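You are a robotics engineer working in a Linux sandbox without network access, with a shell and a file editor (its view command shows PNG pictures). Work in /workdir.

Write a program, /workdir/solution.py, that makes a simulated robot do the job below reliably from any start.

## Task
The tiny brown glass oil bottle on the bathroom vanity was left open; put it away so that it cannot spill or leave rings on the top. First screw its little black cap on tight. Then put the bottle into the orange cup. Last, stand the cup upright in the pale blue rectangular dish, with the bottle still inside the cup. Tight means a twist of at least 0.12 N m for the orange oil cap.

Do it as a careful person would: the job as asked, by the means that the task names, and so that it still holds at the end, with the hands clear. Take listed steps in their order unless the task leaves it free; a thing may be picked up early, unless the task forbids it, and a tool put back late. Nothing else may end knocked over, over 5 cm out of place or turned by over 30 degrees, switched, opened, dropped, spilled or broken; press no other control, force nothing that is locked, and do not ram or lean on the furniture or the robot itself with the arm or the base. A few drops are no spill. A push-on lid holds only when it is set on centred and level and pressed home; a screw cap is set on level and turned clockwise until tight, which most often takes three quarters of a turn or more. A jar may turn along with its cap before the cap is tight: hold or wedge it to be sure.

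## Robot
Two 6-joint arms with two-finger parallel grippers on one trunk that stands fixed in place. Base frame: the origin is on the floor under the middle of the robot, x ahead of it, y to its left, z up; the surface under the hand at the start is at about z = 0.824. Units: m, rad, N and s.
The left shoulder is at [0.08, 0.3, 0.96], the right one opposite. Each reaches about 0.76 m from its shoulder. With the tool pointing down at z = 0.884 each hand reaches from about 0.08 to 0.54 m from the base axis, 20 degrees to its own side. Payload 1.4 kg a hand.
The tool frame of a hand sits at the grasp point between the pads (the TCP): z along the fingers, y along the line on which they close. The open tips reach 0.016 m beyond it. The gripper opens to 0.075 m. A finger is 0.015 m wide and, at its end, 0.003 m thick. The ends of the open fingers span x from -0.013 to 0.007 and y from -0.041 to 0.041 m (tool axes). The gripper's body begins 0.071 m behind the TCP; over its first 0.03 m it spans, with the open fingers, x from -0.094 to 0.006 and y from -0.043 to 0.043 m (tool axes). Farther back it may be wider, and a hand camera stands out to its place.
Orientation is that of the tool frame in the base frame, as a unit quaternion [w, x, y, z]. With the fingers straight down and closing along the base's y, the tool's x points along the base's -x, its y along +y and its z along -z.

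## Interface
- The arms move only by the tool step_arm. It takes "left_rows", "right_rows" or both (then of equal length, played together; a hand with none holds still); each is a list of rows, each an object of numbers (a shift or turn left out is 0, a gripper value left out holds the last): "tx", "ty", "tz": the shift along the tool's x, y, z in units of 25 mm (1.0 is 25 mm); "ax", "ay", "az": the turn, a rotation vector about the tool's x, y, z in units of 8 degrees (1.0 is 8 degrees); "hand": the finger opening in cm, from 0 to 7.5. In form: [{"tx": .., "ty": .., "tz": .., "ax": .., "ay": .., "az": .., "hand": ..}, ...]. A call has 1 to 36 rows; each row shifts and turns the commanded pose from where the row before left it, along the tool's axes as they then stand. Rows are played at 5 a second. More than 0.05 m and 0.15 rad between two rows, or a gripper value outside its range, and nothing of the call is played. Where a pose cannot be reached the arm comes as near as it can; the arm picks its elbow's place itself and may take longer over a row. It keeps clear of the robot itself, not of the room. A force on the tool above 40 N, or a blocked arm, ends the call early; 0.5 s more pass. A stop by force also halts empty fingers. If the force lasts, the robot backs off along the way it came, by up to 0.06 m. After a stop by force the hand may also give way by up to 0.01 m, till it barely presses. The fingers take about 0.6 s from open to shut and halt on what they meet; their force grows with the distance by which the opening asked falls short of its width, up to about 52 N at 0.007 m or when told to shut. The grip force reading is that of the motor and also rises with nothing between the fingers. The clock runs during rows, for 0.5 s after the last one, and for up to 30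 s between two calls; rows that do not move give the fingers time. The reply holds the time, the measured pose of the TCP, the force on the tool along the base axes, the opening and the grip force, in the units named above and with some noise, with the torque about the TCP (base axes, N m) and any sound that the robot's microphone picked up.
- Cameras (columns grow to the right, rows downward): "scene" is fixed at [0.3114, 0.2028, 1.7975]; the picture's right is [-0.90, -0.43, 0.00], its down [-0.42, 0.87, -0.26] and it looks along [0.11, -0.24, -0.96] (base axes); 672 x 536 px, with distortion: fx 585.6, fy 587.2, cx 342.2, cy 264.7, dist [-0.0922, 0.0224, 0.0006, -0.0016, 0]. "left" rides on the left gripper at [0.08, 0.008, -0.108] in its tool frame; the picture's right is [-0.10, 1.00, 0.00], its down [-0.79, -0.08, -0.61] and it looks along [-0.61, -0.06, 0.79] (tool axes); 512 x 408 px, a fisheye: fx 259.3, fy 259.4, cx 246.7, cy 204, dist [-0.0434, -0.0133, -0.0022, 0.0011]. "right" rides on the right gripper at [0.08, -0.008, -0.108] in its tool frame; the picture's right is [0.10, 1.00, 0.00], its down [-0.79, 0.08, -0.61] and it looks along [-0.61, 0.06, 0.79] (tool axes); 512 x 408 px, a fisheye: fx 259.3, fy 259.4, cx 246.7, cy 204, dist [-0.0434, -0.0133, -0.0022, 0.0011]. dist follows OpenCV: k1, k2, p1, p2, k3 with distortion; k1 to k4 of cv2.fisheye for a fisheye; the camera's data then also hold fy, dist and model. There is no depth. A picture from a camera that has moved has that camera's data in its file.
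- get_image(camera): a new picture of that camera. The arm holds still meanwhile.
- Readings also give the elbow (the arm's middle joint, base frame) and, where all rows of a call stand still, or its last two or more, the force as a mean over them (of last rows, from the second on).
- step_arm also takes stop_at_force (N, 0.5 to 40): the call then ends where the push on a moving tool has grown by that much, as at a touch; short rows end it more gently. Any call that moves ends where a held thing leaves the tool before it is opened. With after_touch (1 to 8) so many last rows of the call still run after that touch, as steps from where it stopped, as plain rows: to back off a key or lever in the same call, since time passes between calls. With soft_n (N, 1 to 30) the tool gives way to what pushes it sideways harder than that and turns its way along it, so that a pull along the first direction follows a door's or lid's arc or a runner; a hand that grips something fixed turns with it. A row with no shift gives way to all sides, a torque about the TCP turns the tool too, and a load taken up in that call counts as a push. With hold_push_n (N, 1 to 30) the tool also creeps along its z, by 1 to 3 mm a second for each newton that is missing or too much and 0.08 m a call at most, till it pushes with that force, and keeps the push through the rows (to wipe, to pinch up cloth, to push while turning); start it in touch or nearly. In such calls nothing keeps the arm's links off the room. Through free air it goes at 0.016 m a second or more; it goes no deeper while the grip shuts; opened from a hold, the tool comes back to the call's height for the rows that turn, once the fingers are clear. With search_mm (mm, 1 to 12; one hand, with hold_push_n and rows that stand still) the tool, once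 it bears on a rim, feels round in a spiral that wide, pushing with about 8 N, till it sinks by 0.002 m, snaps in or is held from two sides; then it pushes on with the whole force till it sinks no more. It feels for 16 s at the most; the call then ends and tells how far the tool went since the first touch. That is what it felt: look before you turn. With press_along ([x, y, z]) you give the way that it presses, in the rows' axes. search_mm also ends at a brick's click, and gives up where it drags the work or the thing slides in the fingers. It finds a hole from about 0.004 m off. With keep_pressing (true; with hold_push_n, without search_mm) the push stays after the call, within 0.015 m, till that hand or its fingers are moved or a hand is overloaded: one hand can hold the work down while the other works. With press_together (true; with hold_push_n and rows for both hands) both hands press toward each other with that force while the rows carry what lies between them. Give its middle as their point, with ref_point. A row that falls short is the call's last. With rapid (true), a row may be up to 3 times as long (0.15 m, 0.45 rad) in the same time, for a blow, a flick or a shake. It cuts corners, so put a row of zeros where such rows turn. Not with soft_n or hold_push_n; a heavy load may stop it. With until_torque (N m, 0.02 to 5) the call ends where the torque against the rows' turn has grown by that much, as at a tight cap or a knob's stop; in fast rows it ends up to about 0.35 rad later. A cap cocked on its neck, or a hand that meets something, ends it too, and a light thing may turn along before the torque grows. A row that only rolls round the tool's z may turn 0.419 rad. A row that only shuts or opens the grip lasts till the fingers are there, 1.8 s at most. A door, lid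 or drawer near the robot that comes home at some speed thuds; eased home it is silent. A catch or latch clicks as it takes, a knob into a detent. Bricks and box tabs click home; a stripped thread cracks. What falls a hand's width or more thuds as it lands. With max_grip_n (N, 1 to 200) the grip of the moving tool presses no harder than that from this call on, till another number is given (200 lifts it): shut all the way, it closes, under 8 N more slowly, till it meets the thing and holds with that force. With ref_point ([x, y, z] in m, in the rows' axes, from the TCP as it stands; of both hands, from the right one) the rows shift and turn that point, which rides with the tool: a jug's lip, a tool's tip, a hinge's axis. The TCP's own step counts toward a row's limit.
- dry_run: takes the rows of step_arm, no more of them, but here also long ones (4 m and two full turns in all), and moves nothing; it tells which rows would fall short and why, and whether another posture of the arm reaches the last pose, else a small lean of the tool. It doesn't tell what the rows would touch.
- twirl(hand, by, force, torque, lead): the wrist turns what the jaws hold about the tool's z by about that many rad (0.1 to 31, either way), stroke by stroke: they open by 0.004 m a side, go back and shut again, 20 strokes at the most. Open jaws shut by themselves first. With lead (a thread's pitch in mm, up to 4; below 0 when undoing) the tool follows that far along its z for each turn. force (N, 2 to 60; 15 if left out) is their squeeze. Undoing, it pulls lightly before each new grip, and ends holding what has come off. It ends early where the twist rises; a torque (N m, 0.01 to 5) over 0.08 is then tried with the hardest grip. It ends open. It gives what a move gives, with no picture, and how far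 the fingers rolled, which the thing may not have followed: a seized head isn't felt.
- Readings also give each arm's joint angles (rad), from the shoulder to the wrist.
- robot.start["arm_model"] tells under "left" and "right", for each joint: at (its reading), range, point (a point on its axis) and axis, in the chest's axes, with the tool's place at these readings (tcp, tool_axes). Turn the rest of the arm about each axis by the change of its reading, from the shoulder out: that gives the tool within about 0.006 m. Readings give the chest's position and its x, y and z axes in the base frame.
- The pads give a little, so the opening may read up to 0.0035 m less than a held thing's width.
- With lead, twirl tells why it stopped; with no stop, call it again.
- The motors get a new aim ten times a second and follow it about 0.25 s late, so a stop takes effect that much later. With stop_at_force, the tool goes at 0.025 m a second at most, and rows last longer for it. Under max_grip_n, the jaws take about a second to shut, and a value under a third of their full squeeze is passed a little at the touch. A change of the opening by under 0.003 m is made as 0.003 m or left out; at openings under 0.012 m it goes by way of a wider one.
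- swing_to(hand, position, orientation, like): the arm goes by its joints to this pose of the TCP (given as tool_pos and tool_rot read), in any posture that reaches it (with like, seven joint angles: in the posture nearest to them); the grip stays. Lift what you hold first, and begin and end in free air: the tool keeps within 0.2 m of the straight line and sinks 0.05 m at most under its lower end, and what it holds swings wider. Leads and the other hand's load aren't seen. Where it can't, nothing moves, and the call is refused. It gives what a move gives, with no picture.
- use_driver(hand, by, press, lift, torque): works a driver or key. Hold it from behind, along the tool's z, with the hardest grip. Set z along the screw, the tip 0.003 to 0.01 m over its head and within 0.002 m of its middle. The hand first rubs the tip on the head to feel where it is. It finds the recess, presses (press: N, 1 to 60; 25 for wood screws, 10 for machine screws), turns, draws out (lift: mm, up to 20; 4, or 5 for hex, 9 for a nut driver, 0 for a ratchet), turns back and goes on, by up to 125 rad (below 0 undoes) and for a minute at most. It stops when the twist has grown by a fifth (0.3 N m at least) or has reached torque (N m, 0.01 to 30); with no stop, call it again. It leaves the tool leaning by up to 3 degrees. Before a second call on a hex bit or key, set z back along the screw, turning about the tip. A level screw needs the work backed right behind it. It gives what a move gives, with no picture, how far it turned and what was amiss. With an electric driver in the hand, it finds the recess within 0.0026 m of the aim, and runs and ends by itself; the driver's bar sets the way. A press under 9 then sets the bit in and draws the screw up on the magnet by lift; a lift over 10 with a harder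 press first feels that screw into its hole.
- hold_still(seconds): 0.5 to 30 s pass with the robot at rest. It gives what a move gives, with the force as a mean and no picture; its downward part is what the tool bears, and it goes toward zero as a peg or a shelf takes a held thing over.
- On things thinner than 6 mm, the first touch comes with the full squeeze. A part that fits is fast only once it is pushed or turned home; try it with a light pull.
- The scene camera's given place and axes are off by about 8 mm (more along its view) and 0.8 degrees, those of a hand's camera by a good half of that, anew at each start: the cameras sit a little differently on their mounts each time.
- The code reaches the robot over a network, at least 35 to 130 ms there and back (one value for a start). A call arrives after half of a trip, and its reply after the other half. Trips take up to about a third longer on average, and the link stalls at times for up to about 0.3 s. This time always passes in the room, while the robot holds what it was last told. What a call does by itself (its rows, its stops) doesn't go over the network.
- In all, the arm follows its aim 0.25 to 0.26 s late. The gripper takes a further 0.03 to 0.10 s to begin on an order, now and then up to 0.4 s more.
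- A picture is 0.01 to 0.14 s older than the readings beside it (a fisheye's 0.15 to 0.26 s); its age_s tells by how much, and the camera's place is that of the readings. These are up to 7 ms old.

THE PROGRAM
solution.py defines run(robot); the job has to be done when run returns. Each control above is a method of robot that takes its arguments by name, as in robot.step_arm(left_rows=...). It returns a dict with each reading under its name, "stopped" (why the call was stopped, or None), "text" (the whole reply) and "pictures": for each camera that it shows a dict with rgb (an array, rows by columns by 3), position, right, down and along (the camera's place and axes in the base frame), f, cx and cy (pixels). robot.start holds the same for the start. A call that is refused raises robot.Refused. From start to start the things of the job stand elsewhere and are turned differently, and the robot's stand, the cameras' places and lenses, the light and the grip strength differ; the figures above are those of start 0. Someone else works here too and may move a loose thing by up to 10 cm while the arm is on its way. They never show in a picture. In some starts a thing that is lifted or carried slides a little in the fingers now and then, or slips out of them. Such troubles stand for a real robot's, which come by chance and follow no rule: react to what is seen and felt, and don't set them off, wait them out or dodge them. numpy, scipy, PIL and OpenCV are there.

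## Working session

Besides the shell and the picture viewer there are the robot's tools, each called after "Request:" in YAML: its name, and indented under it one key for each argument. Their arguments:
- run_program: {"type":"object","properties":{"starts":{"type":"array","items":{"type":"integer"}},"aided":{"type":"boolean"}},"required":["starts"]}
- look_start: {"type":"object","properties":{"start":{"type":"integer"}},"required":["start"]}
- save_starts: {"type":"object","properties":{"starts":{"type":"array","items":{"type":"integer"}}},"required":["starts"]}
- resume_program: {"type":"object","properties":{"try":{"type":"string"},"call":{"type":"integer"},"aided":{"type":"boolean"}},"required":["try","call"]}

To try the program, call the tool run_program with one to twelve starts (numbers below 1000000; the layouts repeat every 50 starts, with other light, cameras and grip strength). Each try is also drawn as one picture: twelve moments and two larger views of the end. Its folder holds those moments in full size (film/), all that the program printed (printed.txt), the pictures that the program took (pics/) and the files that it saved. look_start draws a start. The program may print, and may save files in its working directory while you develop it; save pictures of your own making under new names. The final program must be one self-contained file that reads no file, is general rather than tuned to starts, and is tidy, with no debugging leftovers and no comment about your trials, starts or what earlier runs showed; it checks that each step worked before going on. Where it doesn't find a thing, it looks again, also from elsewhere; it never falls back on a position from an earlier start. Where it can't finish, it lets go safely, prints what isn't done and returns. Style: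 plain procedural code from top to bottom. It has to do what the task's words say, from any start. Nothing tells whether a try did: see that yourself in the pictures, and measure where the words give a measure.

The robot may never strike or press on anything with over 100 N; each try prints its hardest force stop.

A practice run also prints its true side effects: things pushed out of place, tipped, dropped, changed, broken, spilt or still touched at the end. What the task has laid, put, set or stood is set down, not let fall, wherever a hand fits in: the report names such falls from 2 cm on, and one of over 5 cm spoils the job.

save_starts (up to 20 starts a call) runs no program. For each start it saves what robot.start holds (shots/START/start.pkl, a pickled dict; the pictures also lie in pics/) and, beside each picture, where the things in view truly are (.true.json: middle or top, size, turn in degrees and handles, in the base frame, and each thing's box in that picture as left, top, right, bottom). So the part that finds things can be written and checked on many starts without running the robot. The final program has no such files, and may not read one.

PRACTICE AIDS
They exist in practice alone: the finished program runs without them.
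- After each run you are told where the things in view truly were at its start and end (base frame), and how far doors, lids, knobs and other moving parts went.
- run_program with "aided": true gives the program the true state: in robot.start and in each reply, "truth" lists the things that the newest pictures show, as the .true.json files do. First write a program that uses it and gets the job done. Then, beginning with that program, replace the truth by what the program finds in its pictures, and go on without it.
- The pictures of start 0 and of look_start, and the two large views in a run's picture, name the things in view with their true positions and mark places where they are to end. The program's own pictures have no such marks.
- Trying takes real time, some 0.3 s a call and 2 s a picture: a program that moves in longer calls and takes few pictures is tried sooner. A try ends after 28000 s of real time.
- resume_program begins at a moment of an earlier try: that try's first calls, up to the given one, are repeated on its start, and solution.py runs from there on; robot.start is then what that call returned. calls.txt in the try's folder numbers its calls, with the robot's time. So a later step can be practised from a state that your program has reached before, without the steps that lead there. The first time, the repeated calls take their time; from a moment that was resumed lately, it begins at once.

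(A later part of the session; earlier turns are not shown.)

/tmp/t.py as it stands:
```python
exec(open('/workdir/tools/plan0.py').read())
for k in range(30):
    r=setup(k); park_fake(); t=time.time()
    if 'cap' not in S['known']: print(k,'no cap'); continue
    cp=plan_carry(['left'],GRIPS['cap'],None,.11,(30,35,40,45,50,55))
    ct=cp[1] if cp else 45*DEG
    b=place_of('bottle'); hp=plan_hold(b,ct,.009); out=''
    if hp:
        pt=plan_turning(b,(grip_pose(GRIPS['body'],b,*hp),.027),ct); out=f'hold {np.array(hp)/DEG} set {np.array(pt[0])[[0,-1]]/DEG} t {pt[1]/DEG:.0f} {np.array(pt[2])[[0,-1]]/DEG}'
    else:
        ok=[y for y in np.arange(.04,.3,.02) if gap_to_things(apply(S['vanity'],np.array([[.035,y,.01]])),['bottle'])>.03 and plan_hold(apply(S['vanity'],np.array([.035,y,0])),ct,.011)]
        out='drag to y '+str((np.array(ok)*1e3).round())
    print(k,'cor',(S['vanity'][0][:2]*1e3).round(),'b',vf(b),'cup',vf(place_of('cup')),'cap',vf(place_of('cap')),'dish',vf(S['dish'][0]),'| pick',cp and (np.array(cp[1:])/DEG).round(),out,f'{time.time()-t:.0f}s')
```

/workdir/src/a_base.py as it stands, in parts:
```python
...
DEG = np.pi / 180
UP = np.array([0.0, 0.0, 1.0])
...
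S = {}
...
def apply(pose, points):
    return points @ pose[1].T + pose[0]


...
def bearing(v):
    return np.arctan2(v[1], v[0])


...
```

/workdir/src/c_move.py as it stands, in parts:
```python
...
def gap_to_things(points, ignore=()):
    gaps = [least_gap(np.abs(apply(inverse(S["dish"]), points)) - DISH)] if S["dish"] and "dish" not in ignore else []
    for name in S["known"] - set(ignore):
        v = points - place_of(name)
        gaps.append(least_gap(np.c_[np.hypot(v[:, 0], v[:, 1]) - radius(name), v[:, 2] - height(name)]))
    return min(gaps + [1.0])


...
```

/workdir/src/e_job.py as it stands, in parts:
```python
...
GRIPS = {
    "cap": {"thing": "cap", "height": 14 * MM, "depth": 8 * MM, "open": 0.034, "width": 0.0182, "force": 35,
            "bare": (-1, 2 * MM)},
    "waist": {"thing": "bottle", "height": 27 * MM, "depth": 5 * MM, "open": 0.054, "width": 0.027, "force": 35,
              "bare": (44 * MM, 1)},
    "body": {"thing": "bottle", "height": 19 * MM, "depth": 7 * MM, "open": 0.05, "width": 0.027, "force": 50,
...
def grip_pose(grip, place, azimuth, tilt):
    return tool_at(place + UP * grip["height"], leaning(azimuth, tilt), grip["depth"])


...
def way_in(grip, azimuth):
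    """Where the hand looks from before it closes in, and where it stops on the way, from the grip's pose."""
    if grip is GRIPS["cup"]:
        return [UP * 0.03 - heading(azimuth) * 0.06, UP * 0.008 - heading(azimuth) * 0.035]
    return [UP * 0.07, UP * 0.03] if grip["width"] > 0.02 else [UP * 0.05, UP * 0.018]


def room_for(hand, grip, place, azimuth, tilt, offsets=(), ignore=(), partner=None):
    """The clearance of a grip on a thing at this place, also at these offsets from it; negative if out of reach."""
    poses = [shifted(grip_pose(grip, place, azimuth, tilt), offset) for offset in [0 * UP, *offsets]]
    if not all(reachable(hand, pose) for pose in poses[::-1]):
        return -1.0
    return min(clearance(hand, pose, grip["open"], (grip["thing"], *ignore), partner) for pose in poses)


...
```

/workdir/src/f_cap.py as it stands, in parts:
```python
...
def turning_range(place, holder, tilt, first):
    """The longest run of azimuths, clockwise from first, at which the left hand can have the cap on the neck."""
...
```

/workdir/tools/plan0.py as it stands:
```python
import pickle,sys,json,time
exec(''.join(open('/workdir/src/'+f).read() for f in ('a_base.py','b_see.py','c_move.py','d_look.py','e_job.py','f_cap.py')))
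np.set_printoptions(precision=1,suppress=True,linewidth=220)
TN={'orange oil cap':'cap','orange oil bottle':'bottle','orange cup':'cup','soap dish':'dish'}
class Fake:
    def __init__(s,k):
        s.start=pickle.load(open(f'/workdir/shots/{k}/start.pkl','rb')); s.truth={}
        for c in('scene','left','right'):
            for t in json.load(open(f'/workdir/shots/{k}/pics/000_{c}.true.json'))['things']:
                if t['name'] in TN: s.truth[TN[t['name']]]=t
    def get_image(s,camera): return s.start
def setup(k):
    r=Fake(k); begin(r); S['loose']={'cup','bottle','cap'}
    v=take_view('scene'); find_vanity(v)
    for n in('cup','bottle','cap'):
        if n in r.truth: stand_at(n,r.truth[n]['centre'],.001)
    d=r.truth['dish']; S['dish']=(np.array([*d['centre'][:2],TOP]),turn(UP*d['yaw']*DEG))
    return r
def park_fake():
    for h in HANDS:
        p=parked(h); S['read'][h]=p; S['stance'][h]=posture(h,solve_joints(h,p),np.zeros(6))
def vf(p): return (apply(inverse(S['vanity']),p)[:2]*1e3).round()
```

View /workdir/start0/pics/000_scene.png

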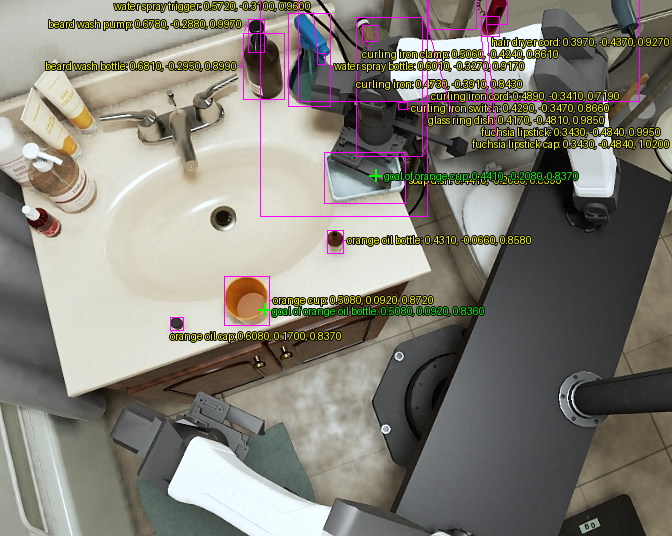

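```bash
cd /workdir && ls runs/015_start12 | head -50; ls runs/015_start12/film; cat runs/015_start12/printed.txt | cut -c1-220 | head -120; time python3 /tmp/t.py
```

```text
calls.txt
film
film.png
log.pkl
o001.jpg
o002.jpg
o003.jpg
o004.jpg
o005.jpg
o006.jpg
o007.jpg
o008.jpg
o009.jpg
o010.jpg
o011.jpg
o012.jpg
o013.jpg
o014.jpg
o015.jpg
o016.jpg
o017.jpg
o018.jpg
o019.jpg
o020.jpg
o021.jpg
o022.jpg
o023.jpg
o024.jpg
o025.jpg
pics
printed.txt
solution.py
00_0s.png
01_29s.png
02_50s.png
03_71s.png
04_110s.png
05_162s.png
06_242s.png
07_349s.png
08_489s.png
09_580s.png
10_682s.png
11_763s.png
 pic1 scene  |    0.0s
   search scene cup [510.61  62.93 829.  ] 0.81
   search scene bottle [393.23 -17.68 829.  ] 0.95
   search scene cap [649.2  195.87 829.  ] 1.0
 pic2 left fingers:0.99/1.00 cup:0.74/1.00 bottle:0.91/1.00 cap:1.00/1.00 | cap[ 2.4 -2.7 -0. ]t0/0 bottle[ 1.1 -2.7  0.5]t0/0 cup[ 1.9 -3.7 -0.5]t0/0 2.8s
 pic3 left fingers:0.92/1.00 cup:0.90/1.00 bottle:0.68/1.00 cap:1.00/1.00 | cap[ 3.  -3.4 -0. ]t0/0 bottle[-0.  -0.3  0.4]t0/0 cup[ 1.2 -2.1 -0.4]t0/0 0.2s
 pic4 left fingers:0.94/1.00 cup:0.95/1.00 bottle:0.82/1.00 cap:1.00/1.00 | cap[ 0.2 -1.9 -0. ]t0/0 bottle[-0.4 -1.3  0.4]t0/0 cup[-0.2 -1.8 -0.4]t0/0 0.2s
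 pic5 right fingers:1.00/1.00 cup:0.97/0.97 bottle:0.69/0.98 | cap[ 0.2 -4.1 -0. ]t0/0 bottle[-0.8 -3.   0.4]t0/0 cup[-0.4 -3.6 -0.3]t0/0 1.8s
 pic6 right fingers:1.00/1.00 cup:1.00/0.86 bottle:0.86/1.00 cap:1.00/0.29 | cap[ 0.1 -4.4 -0. ]t0/0 bottle[-1.2 -3.   0.4]t0/0 cup[-0.8 -3.8 -0.3]t0/0 0.2s
 pic7 right fingers:1.00/0.88 cup:0.96/0.62 bottle:0.84/1.00 | cap[ 0.1 -4.  -0. ]t0/0 bottle[-1.2 -2.5  0.4]t0/0 cup[-0.8 -3.4 -0.3]t0/0 0.1s
 pic8 scene cup:0.73/1.00 bottle:0.85/1.00 cap:1.00/1.00 | cap[ 0.1 -3.8 -0. ]t0/0 bottle[-1.2 -2.4  0.4]t0/0 cup[-0.8 -3.2 -0.3]t0/0 0.2s
[ 0.3  -0.06  0.83] [ 0.02  0.11 -0.  ]
 pic9 right fingers:0.88/1.00 cup:0.99/1.00 bottle:0.82/1.00 cap:1.00/1.00 | cap[ 0.5 -3.4 -0.1]t0/0 bottle[-1.5 -1.5  0.4]t0/0 cup[-1.  -2.7 -0.3]t0/0 0.2s
 pic10 scene cup:0.71/1.00 bottle:0.94/0.88 cap:1.00/1.00 | cap[ 0.5 -3.3 -0.1]t0/0 bottle[-1.5 -1.5  0.4]t0/0 cup[-1.  -2.6 -0.3]t0/0 0.2s
 pic11 right fingers:0.90/1.00 cup:0.99/0.65 bottle:0.46/0.85 | cap[ 0.4 -3.1 -0.1]t0/0 bottle[-1.5 -1.2  0.5]t0/0 cup[-1.  -2.4 -0.3]t0/0 0.3s
 pic12 right fingers:0.51/0.76 cup:1.00/0.36 bottle:0.86/0.77 | cap[ 0.2 -3.3 -0.1]t0/0 bottle[-1.7 -1.3  0.5]t0/0 cup[-1.2 -2.5 -0.3]t0/0 0.3s
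 pic13 right fingers:0.51/0.69 cup:1.00/0.49 bottle:0.88/0.52 | cap[-0.1 -3.6 -0.1]t0/0 bottle[-2.3 -1.4 -0.2]t0/0 cup[-1.4 -2.8 -0.3]t0/0 0.4s
    right p [377.8  -3.3 850.3] lag [ 0.66  0.18  1.37  0.2  -0.28 -0.06] F [0.0, -0.6, 0.5] T [-0.01, 0.0, -0.03] w 0.0271 31.5
  T  64.7 cap[643, 205, 837]y-45t0 bottle[388, -2, 859]y43t0 cup[503, 81, 872]y-47t0
 pic14 left fingers:0.85/1.00 cap:1.00/0.80 | cap[-1.8 -2.1 -0.1]t0/0 bottle[-2.3 -0.7 -1. ]t0/0 cup[-2.7 -1.8 -0.3]t0/0 0.1s
 pic15 scene cup:0.72/1.00 bottle:0.91/0.44 | cap[-1.7 -2.1 -0.1]t0/0 bottle[-2.4 -0.7 -1. ]t0/0 cup[-2.7 -1.7 -0.3]t0/0 0.2s
 pic16 left fingers:0.88/1.00 cap:1.00/0.69 | cap[-2.6 -2.  -0.1]t0/0 bottle[-2.7 -0.4 -1. ]t0/0 cup[-3.1 -1.6 -0.3]t0/0 0.1s
 pic17 left fingers:0.87/1.00 cap:1.00/0.74 | cap[-3.5 -1.6 -0.1]t0/0 bottle[-3.2 -0.1 -1.1]t0/0 cup[-3.7 -1.2 -0.4]t0/0 0.1s
    left p [634.71 205.27 848.74] lag [-0.1  -0.92  0.85  0.03 -0.06  0.17] F [-2.8, 0.0, -0.3] T [-0.01, -0.04, -0.04] w 0.0178 29.6
  T  104.4 cap[644, 205, 837]y-45t0 bottle[388, -2, 859]y43t0 cup[503, 81, 872]y-47t0
 pic18 left fingers:0.73/0.88 cap:1.00/0.60 | cap[-4.1 -1.5  0.8]t1/1 bottle[-3.2 -0.1 -1.1]t0/0 cup[-3.8 -1.2 -0.4]t0/0 0.1s
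 pic19 left fingers:0.78/0.88 cup:0.84/0.31 bottle:0.79/0.51 cap:0.96/0.57 | cap[-3.3 -0.3  2.1]t1/1 bottle[-3.2 -0.5 -0.9]t0/0 cup[-3.6 -1.5 -0.4]t0/0 0.2s
 pic20 right fingers:0.58/0.68 cup:0.99/0.51 bottle:0.88/0.41 | cap[-2.3 -0.5  3. ]t1/1 bottle[-4.1 -0.7 -0.1]t0/0 cup[-3.6 -1.8 -0.4]t0/0 0.3s
    rel [ 3.8  3.3 89.6] tilt [ 0.  -0.6] TRUE [ 2.   3.  86.5] 1 0 [1.8, -1.1, 1.4]
 pic21 left fingers:0.70/0.88 cup:0.71/0.33 bottle:0.77/0.58 cap:1.00/0.48 | cap[-3.  -0.6  1.8]t0/1 bottle[-3.3 -0.6 -1. ]t0/0 cup[-3.6 -1.7 -0.4]t0/0 0.2s
 pic22 right fingers:0.60/0.69 cup:1.00/0.51 | cap[-3.  -0.8  1.7]t0/1 bottle[-4.3 -0.8 -0.1]t0/0 cup[-3.7 -1.9 -0.4]t0/0 0.2s
    rel [ 0.3  1.  68.3] tilt [ 0.1 -0.1] TRUE [-1.   1.  66.5] 1 0 [-0.7, 1.0, -0.3]
OFFSET (2, 2)
   hover rel [ 0.8  1.7 63.6] tilt [0.1 0.1] TRUE [-1.   1.  62.5] 1 0 [-1.3, 0.4, -1.4]
   down rel [ 2.4  1.2 58.1] tilt [-0.2  0.3] TRUE [ 1.   0.  56.5] 1 0 [-0.1, 0.9, 0.4]
   0 rel [ 0.9  1.4 57.7] tilt [-0.   0.3] TRUE [-1.   0.  55.5] 1 1 [0.2, -0.6, 0.0]
   push rel [ 1.5  1.4 54.6] tilt [0.  0.6] TRUE [ 0.   1.  52.5] 1 1 [0.9, -1.9, 0.0]
OFFSET (-2, 2)
   hover rel [-1.3  0.1 65.7] tilt [-0.5 -0.6] TRUE [-2.  -2.  64.5] 2 1 [-0.5, 0.2, 0.4]
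   down rel [-0.8 -0.4 60.2] tilt [-0.9 -0.9] TRUE [-1.  -2.  58.5] 2 0 [-1.3, 0.7, 0.2]
   0 rel [-0.8  2.8 58.7] tilt [-1.1 -1. ] TRUE [-1.   0.  56.5] 2 0 [0.4, 0.5, -0.1]
   1.2 rel [-2.   2.9 55.3] tilt [-0.9 -1.1] TRUE [-2.   0.  53.5] 3 4 [-2.9, 1.2, -1.3]
   push rel [-2.5  2.2 55.1] tilt [-1.2 -0.7] TRUE [-2.   0.  53.5] 4 4 [-3.0, 1.4, -0.4]
OFFSET (-2, -2)
   hover rel [-0.5 -2.7 64.2] tilt [-0.2 -0.4] TRUE [-1.  -5.  62.5] 3 4 [-0.8, 1.1, -1.2]
   down rel [ 1.3 -4.6 62.4] tilt [-0.8 -0. ] TRUE [ 1.  -6.  59.5] 3 3 [3.9, -3.0, 0.9]
   0 rel [-0.7 -1.4 61.7] tilt [-0.9 -0.2] TRUE [-1.  -2.  59.5] 3 3 [1.9, -0.3, 1.8]
   1.2 rel [-2.9 -0.6 61.3] tilt [-1.  -0.4] TRUE [-3.  -1.  59.5] 3 3 [-0.1, 1.1, -0.5]
   2.4 rel [-1.6 -3.  61.6] tilt [-1.  -0.1] TRUE [-2.  -4.  59.5] 3 3 [2.0, -1.0, 1.5]
   3.6 rel [-1.1  1.2 55.9] tilt [-1.  -1.2] TRUE [-1.  -1.  52.5] 3 4 [0.1, -0.4, -0.4]
   push rel [-2.   0.5 55.5] tilt [-1.2 -1.2] TRUE [-2.   0.  53.5] 3 3 [-1.2, 1.0, 0.2]
OFFSET (2, -2)
   hover rel [ 2.5 -1.1 64.8] tilt [-0.4 -0.5] TRUE [ 2.  -2.  61.5] 3 4 [-2.2, 0.6, -1.3]
   down rel [ 4.6 -2.2 61.9] tilt [-1.1 -0.5] TRUE [ 4.  -3.  59.5] 3 3 [-0.7, 0.9, -1.1]
   0 rel [ 3.6 -4.4 62.1] tilt [-1.5  0. ] TRUE [ 4.  -4.  59.5] 4 3 [-2.1, 1.7, 0.0]
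   1.2 rel [ 0.1  0.6 61.8] tilt [-0.9 -0.5] TRUE [ 0.   0.  59.5] 3 3 [-2.0, 0.7, 0.3]
   2.4 rel [ 3.5 -2.3 62. ] tilt [-1.3 -0.7] TRUE [ 4.  -3.  59.5] 3 3 [0.9, 0.2, -0.3]
   3.6 rel [ 3.3 -2.4 61.7] tilt [-1.3 -0.5] TRUE [ 3.  -3.  59.5] 3 3 [2.9, -1.0, 0.8]
   4.6 rel [ 0.8 -2.  61.3] tilt [-1.2 -0.4] TRUE [ 1.  -3.  59.5] 2 3 [-0.4, 0.9, 0.6]
   push rel [ 1.7 -3.2 61. ] tilt [-1.4  0.1] TRUE [ 2.  -3.  59.5] 2 3 [-1.5, 1.3, 0.3]
OFFSET (0, 0)
   hover rel [ 0.7  0.5 64.5] tilt [-0.1 -0.1] TRUE [ 1.   0.  62.5] 1 3 [-3.5, 1.3, -0.7]
   down rel [ 2.7 -2.4 61.1] tilt [-0.6  0.8] TRUE [ 3.  -1.  59.5] 1 3 [1.1, -0.5, 1.9]
   0 rel [ 0.4 -1.  61.1] tilt [-0.8  1. ] TRUE [ 1.   0.  59.5] 2 3 [-2.6, 2.4, -1.3]
   1.2 rel [ 1.2 -0.  61.1] tilt [-0.9  0.9] TRUE [ 2.   1.  59.5] 2 3 [0.5, -0.7, 1.2]
   2.4 rel [ 1.1 -0.7 61. ] tilt [-1.  1.] TRUE [ 2.   0.  59.5] 2 3 [0.2, -0.2, 0.1]
   3.6 rel [-0.3  0.3 61.1] tilt [-1.1  1. ] TRUE [ 0.   1.  59.5] 2 3 [-0.2, 0.4, 1.2]
   4.6 rel [-1.5 -0.3 55.7] tilt [-0.8  0.2] TRUE [-1.   0.  53.5] 2 3 [1.7, -1.5, -0.2]
   push rel [-0.8  0.2 55.3] tilt [-0.8  0.3] TRUE [-1.   0.  53.5] 2 2 [-0.3, 0.3, 0.1]
   stroke 0 0.15 False az -112.0 cap -149.0 [0.386, -0.002, 0.89] 3 bot 38.0 [0.387, -0.002, 0.859] 3 F [-7.3, 3.3, -0.3] T 0.1 -0.03 w 0.0178
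   open az -111.9 cap -149.0 [0.386, -0.002, 0.89] 3 bot 38.0 [0.387, -0.002, 0.859] 3 F [-3.2, 1.4, -0.4] T 0.09 -0.06 w 0.0297
   stroke 1 0.15 False az -104.9 cap 151.0 [0.386, -0.002, 0.89] 2 bot 37.0 [0.387, -0.002, 0.859] 3 F [0.8, -1.4, 1.6] T 0.12 -0.07 w 0.0178
   open az -104.8 cap 151.0 [0.386, -0.002, 0.89] 3 bot 37.0 [0.387, -0.002, 0.859] 3 F [-2.9, 0.7, -0.3] T 0.0 0.02 w 0.0297
   stroke 2 0.15 False az -104.8 cap 91.0 [0.386, -0.002, 0.889] 2 bot 37.0 [0.387, -0.002, 0.859] 3 F [-5.6, 3.8, 0.2] T 0.06 -0.06 w 0.0178
   open az -105.3 cap 91.0 [0.386, -0.002, 0.889] 3 bot 37.0 [0.387, -0.002, 0.859] 3 F [-3.5, 1.4, -0.8] T 0.01 -0.03 w 0.03
   stroke 3 0.15 False az -104.6 cap 31.0 [0.386, -0.002, 0.889] 2 bot 37.0 [0.387, -0.002, 0.859] 3 F [-6.4, 3.7, -0.5] T 0.11 -0.05 w 0.0182
   open az -104.8 cap 31.0 [0.386, -0.002, 0.889] 3 bot 37.0 [0.387, -0.002, 0.859] 3 F [-4.9, 1.9, -0.8] T 0.03 -0.01 w 0.03
   stroke 4 0.15 False az -104.7 cap -29.0 [0.386, -0.002, 0.888] 2 bot 37.0 [0.387, -0.002, 0.859] 3 F [-6.3, 4.1, 0.1] T 0.08 -0.01 w 0.0178
   open az -104.9 cap -29.0 [0.386, -0.002, 0.888] 3 bot 37.0 [0.387, -0.002, 0.859] 3 F [-1.6, 1.8, -0.2] T 0.06 -0.01 w 0.0297
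   stroke 5 0.15 False az -104.9 cap -89.0 [0.386, -0.002, 0.888] 2 bot 37.0 [0.387, -0.002, 0.859] 3 F [-7.5, 5.2, -0.3] T 0.13 0.0 w 0.0178
   open az -105.2 cap -89.0 [0.386, -0.002, 0.888] 3 bot 37.0 [0.387, -0.002, 0.859] 3 F [-2.8, 1.3, 0.1] T 0.04 -0.01 w 0.0297
   !! 157 step_arm ['stopped in row 14 (left hand): the torque grew by the amount asked; the commanded pose is now the measured one']
   stroke 6 0.15 True az -76.3 cap -120.0 [0.386, -0.003, 0.888] 3 bot 37.0 [0.387, -0.003, 0.859] 3 F [0.7, -1.4, 0.2] T 0.03 -0.05 w 0.0182
   open az -76.3 cap -120.0 [0.386, -0.003, 0.888] 3 bot 37.0 [0.387, -0.003, 0.859] 3 F [-0.1, 0.8, -0.7] T -0.02 0.0 w 0.03
   !! 162 step_arm ['stopped in row 3 (left hand): the torque grew by the amount asked; the commanded pose is now the measured one']
   stroke 7 0.15 True az -47.8 cap -123.0 [0.386, -0.003, 0.888] 3 bot 37.0 [0.387, -0.003, 0.859] 3 F [0.7, 0.1, 0.4] T -0.03 0.0 w 0.0178
   open az -47.8 cap -123.0 [0.386, -0.003, 0.888] 3 bot 37.0 [0.387, -0.003, 0.859] 3 F [0.3, -0.4, 0.3] T 0.0 -0.03 w 0.0297
   !! 168 step_arm ['stopped in row 3 (left hand): the torque grew by the amount asked; the commanded pose is now the measured one']
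   stroke 8 0.15 True az -46.4 cap -124.0 [0.386, -0.003, 0.888] 3 bot 37.0 [0.387, -0.003, 0.859] 3 F [0.4, -0.9, 1.0] T -0.17 0.14 w 0.0175
   open az -46.8 cap -125.0 [0.386, -0.003, 0.888] 3 bot 37.0 [0.387, -0.003, 0.859] 3 F [-0.4, -0.6, -0.5] T -0.07 0.0 w 0.0297
   !! 173 step_arm ['stopped in row 4 (left hand): the torque grew by the amount asked; the commanded pose is now the measured one']
   stroke 9 0.25 True az -50.1 cap -129.0 [0.386, -0.004, 0.888] 3 bot 36.0 [0.388, -0.005, 0.859] 3 F [-0.6, -0.5, -0.5] T 0.14 -0.14 w 0.0178
   open az -50.1 cap -129.0 [0.386, -0.004, 0.888] 3 bot 36.0 [0.388, -0.005, 0.859] 3 F [0.0, -0.4, 0.8] T 0.06 -0.06 w 0.0297
   !! 178 step_arm ['stopped in row 3 (left hand): the torque grew by the amount asked; the commanded pose is now the measured one']
   stroke 10 0.35 True az -48.0 cap -131.0 [0.386, -0.005, 0.888] 3 bot 34.0 [0.387, -0.006, 0.859] 3 F [1.0, -1.7, 0.5] T 0.05 -0.06 w 0.0178
   open az -48.1 cap -131.0 [0.386, -0.005, 0.888] 3 bot 34.0 [0.387, -0.006, 0.859] 3 F [0.5, -1.1, 1.0] T 0.08 0.0 w 0.03
   !! 185 step_arm ['stopped in row 9 (left hand): the torque grew by the amount asked; the commanded pose is now the measured one']
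   stroke 11 0.5 True az -61.0 cap -146.0 [0.388, -0.008, 0.888] 4 bot 20.0 [0.389, -0.01, 0.86] 4 F [-0.8, -0.6, 0.9] T 0.18 -0.16 w 0.0182
   open az -61.4 cap -146.0 [0.388, -0.008, 0.888] 4 bot 20.0 [0.389, -0.01, 0.86] 4 F [-0.4, -0.5, 0.5] T 0.02 -0.05 w 0.03
   !! 191 step_arm ['stopped in row 7 (left hand): the torque grew by the amount asked; the commanded pose is now the measured one']
   stroke 12 0.7 True az -56.8 cap -148.0 [0.387, -0.012, 0.888] 5 bot 18.0 [0.389, -0.014, 0.86] 5 F [0.4, -0.9, 0.4] T 0.11 -0.11 w 0.0182
   open az -57.5 cap -148.0 [0.387, -0.012, 0.888] 5 bot 18.0 [0.389, -0.014, 0.86] 5 F [-0.5, -0.7, 0.4] T 0.06 -0.05 w 0.03
   stroke 13 1.0 False az -103.5 cap -150.0 [0.387, -0.015, 0.888] 5 bot 17.0 [0.389, -0.017, 0.86] 5 F [-5.6, 2.6, -0.2] T 0.37 -0.31 w 0.0182
   open az -104.8 cap -148.0 [0.387, -0.015, 0.888] 5 bot 17.0 [0.389, -0.016, 0.86] 5 F [-2.9, 1.3, -0.9] T 0.03 -0.07 w 0.03
   stroke 14 1.0 False az -103.3 cap -150.0 [0.387, -0.015, 0.888] 5 bot 16.0 [0.389, -0.017, 0.86] 5 F [-5.4, 1.7, -0.4] T 0.37 -0.29 w 0.0178
   open az -104.5 cap -149.0 [0.387, -0.015, 0.888] 5 bot 17.0 [0.389, -0.017, 0.86] 5 F [-3.3, 1.3, -1.2] T 0.07 -0.07 w 0.0297
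   stroke 15 1.0 False az -103.3 cap -150.0 [0.387, -0.015, 0.888] 5 bot 16.0 [0.389, -0.017, 0.86] 5 F [-5.8, 2.1, -0.4] T 0.38 -0.36 w 0.0178
   open az -104.7 cap -149.0 [0.387, -0.015, 0.888] 5 bot 16.0 [0.389, -0.017, 0.86] 5 F [-2.8, 2.3, -1.4] T 0.08 -0.1 w 0.0297
   stroke 16 1.0 False az -102.4 cap -151.0 [0.387, -0.014, 0.888] 5 bot 17.0 [0.389, -0.016, 0.86] 5 F [-5.0, 1.6, 0.9] T 0.6 -0.52 w 0.0182
   open az -104.7 cap -149.0 [0.387, -0.014, 0.888] 5 bot 17.0 [0.389, -0.016, 0.86] 5 F [-1.9, 1.5, -1.4] T 0.06 -0.05 w 0.03
   stroke 17 1.0 False az -102.3 cap -151.0 [0.387, -0.015, 0.888] 5 bot 16.0 [0.389, -0.017, 0.86] 5 F [3.5, -5.8, 1.7] T 0.58 -0.48 w 0.0182
   open az -104.2 cap -149.0 [0.387, -0.014, 0.888] 5 bot 17.0 [0.389, -0.016, 0.86] 5 F [0.8, -2.7, 0.2] T 0.08 -0.03 w 0.03
   stroke 18 1.0 False az -102.7 cap -150.0 [0.387, -0.015, 0.888] 5 bot 17.0 [0.389, -0.016, 0.86] 5 F [-6.0, 1.7, 0.1] T 0.45 -0.42 w 0.0182
   open az -104.8 cap -149.0 [0.387, -0.014, 0.888] 5 bot 17.0 [0.389, -0.016, 0.86] 5 F [-2.8, 2.2, -0.9] T 0.04 -0.07 w 0.03
   stroke 19 1.0 False az -102.6 cap -150.0 [0.387, -0.013, 0.888] 5 bot 17.0 [0.389, -0.015, 0.86] 5 F [-3.3, 1.0, 0.6] T 0.54 -0.4 w 0.0182
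   open az -104.3 cap -148.0 [0.387, -0.013, 0.888] 5 bot 17.0 [0.389, -0.014, 0.86] 5 F [0.1, -0.1, -0.3] T 0.05 -0.04 w 0.03
   stroke 20 1.0 False az -103.0 cap -149.0 [0.387, -0.014, 0.888] 5 bot 17.0 [0.389, -0.015, 0.86] 5 F [-7.4, 4.1, -0.3] T 0.34 -0.33 w 0.0178
   open az -104.2 cap -148.0 [0.387, -0.014, 0.888] 5 bot 17.0 [0.389, -0.015, 0.86] 5 F [0.0, 0.7, 0.1] T 0.04 -0.08 w 0.0297
   stroke 21 1.0 False az -102.8 cap -150.0 [0.387, -0.014, 0.888] 5 bot 17.0 [0.389, -0.015, 0.86] 5 F [-2.8, 0.8, 0.2] T 0.36 -0.31 w 0.0178
   open az -104.4 cap -148.0 [0.387, -0.012, 0.888] 5 bot 17.0 [0.389, -0.014, 0.86] 5 F [-3.3, 2.9, -1.4] T 0.07 -0.04 w 0.0297
0 cor [281. -94.] b [ 86. 126.] cup [ 30. 292.] cap [ 46. 418.] dish [194.  32.] | pick [ 30. -13.] drag to y [ 80. 100. 120. 140. 160. 180. 200. 220.] 6s
1 cor [260. -86.] b [36. 95.] cup [ 43. 328.] cap [ 67. 427.] dish [212.  49.] | pick [ 40. -53.] hold [-14.8  88. ] set [-104.8 -127.2] t 20 [ -59.8 -119.8] 1s
2 cor [292. -55.] b [ 50. 220.] cup [ 55. 367.] cap [ 68. 431.] dish [110.  62.] | pick None hold [ 0.5 88. ] set [ -89.5 -104.5] t 20 [-44.5 -97. ] 1s
3 cor [336. -93.] b [ 48. 186.] cup [ 35. 299.] cap [ 55. 429.] dish [180.  42.] | pick [ 45. -22.] drag to y [ 40.  60.  80. 100. 120. 140. 160. 180. 200.] 6s
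4 cor [361. -59.] b [ 56. 216.] cup [ 33. 330.] cap [ 62. 436.] dish [87. 55.] | pick [ 55. -28.] drag to y [] 3s
5 cor [307. -65.] b [98. 96.] cup [ 28. 344.] cap [ 50. 428.] dish [215.  41.] | pick [ 55. -59.] drag to y [ 40.  60.  80. 100. 120. 140. 160. 180. 200. 220. 240.] 6s
6 cor [288. -47.] b [104. 164.] cup [ 56. 356.] cap [ 65. 430.] dish [194.  57.] | pick [ 55. -59.] drag to y [ 40.  60.  80. 100. 120. 140. 160. 180. 200. 220. 240. 260.] 5s
7 cor [310. -55.] b [101.  85.] cup [ 35. 251.] cap [ 51. 419.] dish [210.  32.] | pick [40. -9.] drag to y [ 40.  60.  80. 100. 120. 140. 160.] 4s
8 cor [302. -56.] b [ 31. 145.] cup [ 45. 360.] cap [ 58. 425.] dish [138.  40.] | pick None hold [ 5.2 88. ] set [ -84.8 -107.2] t 20 [-39.8 -99.8] 1s
9 cor [290. -49.] b [ 38. 243.] cup [ 60. 315.] cap [ 75. 429.] dish [209.  73.] | pick [ 40. -29.] hold [10.8 88. ] set [-79.2 -86.8] t 20 [-34.2 -94.2] 0s
10 cor [307. -70.] b [ 69. 131.] cup [ 32. 347.] cap [ 47. 431.] dish [173.  38.] | pick [ 55. -59.] hold [-9.5 88. ] set [ -99.5 -114.5] t 20 [-54.5 -92. ] 1s
11 cor [292. -64.] b [ 17. 219.] cup [ 30. 361.] cap [ 50. 439.] dish [217.  72.] | pick [ 55. -59.] hold [19. 88.] set [-71.  -93.5] t 20 [-26. -86.] 1s
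12 cor [296. -83.] b [  8. 122.] cup [ 31. 262.] cap [ 42. 449.] dish [147.  71.] | pick [40. -9.] hold [-5. 88.] set [ -95.  -117.5] t 20 [ -50. -110.] 1s
13 cor [289. -67.] b [ 18. 187.] cup [ 46. 260.] cap [ 56. 443.] dish [168.  64.] | pick [40. -9.] hold [14.7 88. ] set [-75.2 -97.8] t 20 [-30.2 -90.3] 1s
14 cor [330. -95.] b [ 76. 126.] cup [ 29. 244.] cap [ 53. 435.] dish [226.  50.] | pick [ 45. -12.] drag to y [ 40. 140. 160.] 5s
15 cor [307. -48.] b [ 44. 101.] cup [ 34. 231.] cap [ 62. 416.] dish [158.  31.] | pick [40. -9.] hold [-4.5 88. ] set [ -94.5 -102. ] t 20 [ -49.5 -109.5] 1s
16 cor [301. -78.] b [ 19. 170.] cup [ 30. 276.] cap [ 49. 441.] dish [182.  56.] | pick [40. -9.] hold [11. 88.] set [ -79.  -101.5] t 20 [-34. -94.] 1s
17 cor [304. -74.] b [ 40. 173.] cup [ 29. 309.] cap [ 42. 437.] dish [114.  56.] | pick [ 40. -19.] hold [ 5. 88.] set [ -85. -100.] t 20 [ -40. -100.] 0s
18 cor [291. -66.] b [ 68. 207.] cup [ 42. 287.] cap [ 57. 440.] dish [201.  58.] | pick [40. -9.] hold [-10.  88.] set [-100.  -107.5] t 20 [-55. -85.] 0s
19 cor [284. -64.] b [ 22. 121.] cup [ 40. 354.] cap [ 56. 445.] dish [156.  88.] | pick [ 55. -59.] hold [-6. 88.] set [ -96.  -118.5] t 20 [ -51. -111.] 1s
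20 cor [289. -67.] b [ 85. 193.] cup [ 43. 282.] cap [ 56. 443.] dish [208.  59.] | pick [40. -9.] drag to y [ 40.  60.  80. 100. 120. 140. 160. 180. 200.] 5s
21 cor [ 294. -162.] b [ 42. 177.] cup [ 23. 315.] cap [ 44. 456.] dish [204.  61.] | pick [ 40. -16.] drag to y [] 7s
22 cor [294. -65.] b [106. 108.] cup [ 40. 323.] cap [ 58. 437.] dish [216.  48.] | pick [ 40. -29.] drag to y [ 40.  60.  80. 100. 120. 140. 160. 180. 200. 220. 240.] 5s
23 cor [284. -52.] b [ 78. 151.] cup [ 54. 367.] cap [ 66. 436.] dish [207.  61.] | pick None hold [-15.8  88. ] set [-105.8 -113.2] t 20 [ -60.8 -105.8] 1s
24 cor [290. -52.] b [ 62. 105.] cup [ 48. 342.] cap [ 70. 431.] dish [191.  48.] | pick [ 55. -59.] hold [-9.8 88. ] set [ -99.8 -122.2] t 20 [ -54.8 -114.8] 1s
25 cor [313. -51.] b [ 40. 138.] cup [ 32. 287.] cap [ 57. 414.] dish [207.  33.] | pick [ 40. -19.] hold [ 5.7 88. ] set [ -84.2 -106.8] t 20 [-39.2 -99.3] 1s
26 cor [367. -65.] b [ 36. 197.] cup [ 24. 273.] cap [ 52. 436.] dish [153.  63.] | pick [55. -8.] drag to y [ 40.  60.  80. 100. 120. 140. 160.] 5s
27 cor [304. -62.] b [  9. 173.] cup [ 27. 331.] cap [ 52. 428.] dish [211.  39.] | pick [ 50. -59.] hold [15.2 88. ] set [-74.8 -97.2] t 20 [-29.8 -89.8] 1s
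28 cor [302. -67.] b [ 28. 111.] cup [ 27. 362.] cap [ 47. 434.] dish [138.  71.] | pick None hold [-5.2 88. ] set [ -95.2 -117.8] t 20 [ -50.2 -110.2] 1s
29 cor [ 290. -142.] b [ 32. 210.] cup [ 53. 307.] cap [ 64. 444.] dish [194.  67.] | pick [ 40. -16.] hold [ 1.3 88. ] set [ -88.8 -111.2] t 20 [-43.7 -88.8] 1s
real	1m21.173s
user	1m20.844s
sys	0m0.214s
```

```bash
cd /workdir && cat > /tmp/t2.py <<'E'
exec(open('/workdir/tools/plan0.py').read())
for k in (4,21):
    r=setup(k); park_fake(); body=GRIPS['body']; print('layout',k)
    for x in (.016,.025,.035):
      for y in np.arange(.06,.32,.03):
        p=apply(S['vanity'],np.array([x,y,0]))
        g=gap_to_things(p[None]+UP*.01,['bottle'])
        if g<.025: continue
        out=[]
        for az in np.arange(15,91,10):
            a=bearing(S['vanity'][1][:,0])+az*DEG
            room=max(room_for('right',body,p,a,t*DEG,way_in(body,a)) for t in (88,85))
            if room>.004:
                H=(grip_pose(body,p,a,88*DEG),.027)
                out.append(f"{az}:{room*1e3:.0f} s{len(turning_range(p,H,40*DEG,-90))}/{len(turning_range(p,H,55*DEG,-90))} k"+'/'.join(str(len(turning_range(p,H,t*DEG,-45))) for t in (20,25,30,40)))
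        print(x,round(y,2),round(g*1e3),' | '.join(out))
E
time python3 /tmp/t2.py
```

```text
layout 4
0.016 0.12 30 
0.016 0.15 46 25:14 s0/0 k5/4/2/1 | 35:14 s2/2 k6/5/3/3 | 45:9 s3/3 k8/6/5/4
0.016 0.18 66 25:14 s0/0 k4/3/1/1 | 35:14 s1/1 k5/4/3/2 | 45:14 s2/3 k6/5/4/3 | 55:13 s4/4 k8/7/5/5
0.016 0.21 88 25:14 s0/0 k2/2/0/0 | 35:14 s0/1 k3/3/2/1 | 45:14 s2/2 k5/4/3/3 | 55:14 s3/3 k6/6/4/4 | 65:14 s4/5 k7/7/6/5
0.016 0.24 58 25:14 s0/0 k0/1/0/0 | 35:14 s0/0 k0/1/1/1 | 45:14 s1/1 k2/3/2/2 | 55:14 s2/2 k3/4/3/3 | 65:14 s4/4 k4/5/5/5
0.016 0.27 29 25:5 s0/0 k0/0/0/0 | 35:8 s0/0 k0/1/0/0 | 45:13 s0/0 k0/1/0/0 | 55:14 s0/0 k0/2/1/0 | 65:14 s0/0 k0/2/2/1
0.025 0.15 39 25:11 s0/0 k4/3/2/1 | 35:10 s2/2 k5/4/3/3
0.025 0.18 61 15:14 s0/0 k1/1/0/0 | 25:14 s0/0 k3/2/1/1 | 35:14 s1/1 k4/3/2/2 | 45:14 s2/2 k5/5/4/3 | 55:5 s4/4 k7/6/5/5
0.025 0.21 87 15:14 s0/0 k0/1/0/0 | 25:14 s0/0 k0/1/0/0 | 35:14 s0/1 k1/2/1/1 | 45:14 s1/2 k3/3/3/2 | 55:14 s3/3 k4/5/4/4 | 65:5 s4/5 k5/6/5/5
0.025 0.24 57 25:14 s0/0 k0/1/0/0 | 35:14 s0/0 k0/1/0/0 | 45:14 s1/0 k0/2/1/2 | 55:14 s2/1 k0/3/3/3 | 65:5 s3/3 k0/4/4/4
0.025 0.27 27 45:8 s0/0 k0/0/0/0 | 55:12 s0/0 k0/0/0/0 | 65:5 s0/0 k0/1/0/0
0.035 0.15 31 15:4 s0/0 k1/1/0/0
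0.035 0.18 56 15:14 s0/0 k0/1/0/0 | 25:14 s0/0 k0/1/0/0 | 35:14 s1/1 k2/3/2/2 | 45:9 s2/2 k3/4/3/3
0.035 0.21 85 15:14 s0/0 k0/0/0/0 | 25:14 s0/0 k0/1/0/0 | 35:14 s0/0 k0/1/0/1 | 45:14 s1/2 k0/2/2/2 | 55:13 s2/3 k0/4/3/3
0.035 0.24 57 15:14 s0/0 k0/0/0/0 | 25:14 s0/0 k0/0/0/0 | 35:14 s0/0 k0/1/0/0 | 45:14 s0/0 k0/1/0/1 | 55:14 s1/0 k0/2/2/2
0.035 0.27 27 55:7 s0/0 k0/0/0/0
layout 21
0.016 0.06 122 25:14 s3/3 k5/5/4/4
0.016 0.09 118 25:14 s3/3 k6/5/4/4
0.016 0.12 120 25:14 s2/2 k6/5/4/3 | 35:14 s4/3 k7/7/5/5
0.016 0.15 129 25:14 s1/1 k6/5/4/2 | 35:14 s3/3 k7/6/5/4
0.016 0.18 102 25:14 s1/1 k5/5/3/2 | 35:14 s3/2 k7/6/4/4 | 45:14 s4/3 k8/7/6/5
0.016 0.21 72 15:14 s0/0 k3/3/1/1 | 25:14 s1/1 k5/4/3/2 | 35:14 s2/3 k6/5/4/3 | 45:14 s4/4 k7/7/5/5 | 55:14 s5/5 k9/8/7/6
0.016 0.24 42 15:13 s0/0 k2/2/1/0 | 25:14 s0/0 k4/3/2/0 | 35:14 s0/0 k5/5/3/0 | 45:14 s0/0 k6/6/5/0 | 55:14 s0/0 k8/7/6/1 | 65:14 s2/1 k9/9/7/3
0.025 0.06 113 25:14 s3/3 k2/4/4/4
0.025 0.09 109 25:14 s2/3 k4/5/4/3
0.025 0.12 111 25:14 s2/1 k4/5/3/3
0.025 0.15 120 15:14 s0/0 k3/3/2/1 | 25:14 s1/1 k4/4/3/2 | 35:14 s2/2 k6/6/4/3
0.025 0.18 102 15:14 s0/0 k3/3/1/0 | 25:14 s1/0 k4/4/3/2 | 35:14 s2/2 k5/5/4/3 | 45:14 s3/3 k7/7/5/4
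0.025 0.21 72 15:14 s0/0 k2/2/1/1 | 25:14 s1/1 k3/3/2/2 | 35:14 s2/2 k4/5/3/3 | 45:14 s4/3 k6/6/5/5 | 55:14 s5/5 k7/7/6/6
0.025 0.24 42 15:13 s0/0 k0/1/0/0 | 25:13 s0/0 k2/2/1/0 | 35:14 s0/0 k3/4/3/0 | 45:14 s0/0 k4/5/4/0 | 55:14 s0/0 k6/6/5/0 | 65:5 s1/0 k7/8/7/2
0.035 0.06 103 25:14 s2/3 k0/3/3/3
0.035 0.09 99 15:14 s1/1 k0/2/1/2 | 25:14 s2/3 k0/3/3/3
0.035 0.12 101 15:14 s0/0 k0/2/1/1 | 25:14 s2/1 k1/3/3/3
0.035 0.15 111 15:14 s0/0 k0/2/1/0 | 25:14 s0/0 k1/3/2/1 | 35:14 s2/2 k3/4/4/3
0.035 0.18 102 15:14 s0/0 k0/1/1/0 | 25:14 s0/0 k1/3/2/1 | 35:14 s1/1 k2/4/3/2 | 45:14 s3/2 k4/5/5/4
0.035 0.21 73 15:14 s0/0 k0/1/0/0 | 25:14 s1/0 k0/2/1/2 | 35:14 s2/1 k1/3/3/3 | 45:14 s3/3 k3/5/4/4 | 55:14 s5/4 k4/6/5/6
0.035 0.24 43 15:14 s0/0 k0/1/0/0 | 25:14 s0/0 k0/1/1/1 | 35:14 s0/0 k0/2/2/0 | 45:14 s1/0 k0/4/3/1 | 55:14 s1/0 k0/5/5/1
real	0m36.008s
user	0m36.004s
sys	0m0.091s
```

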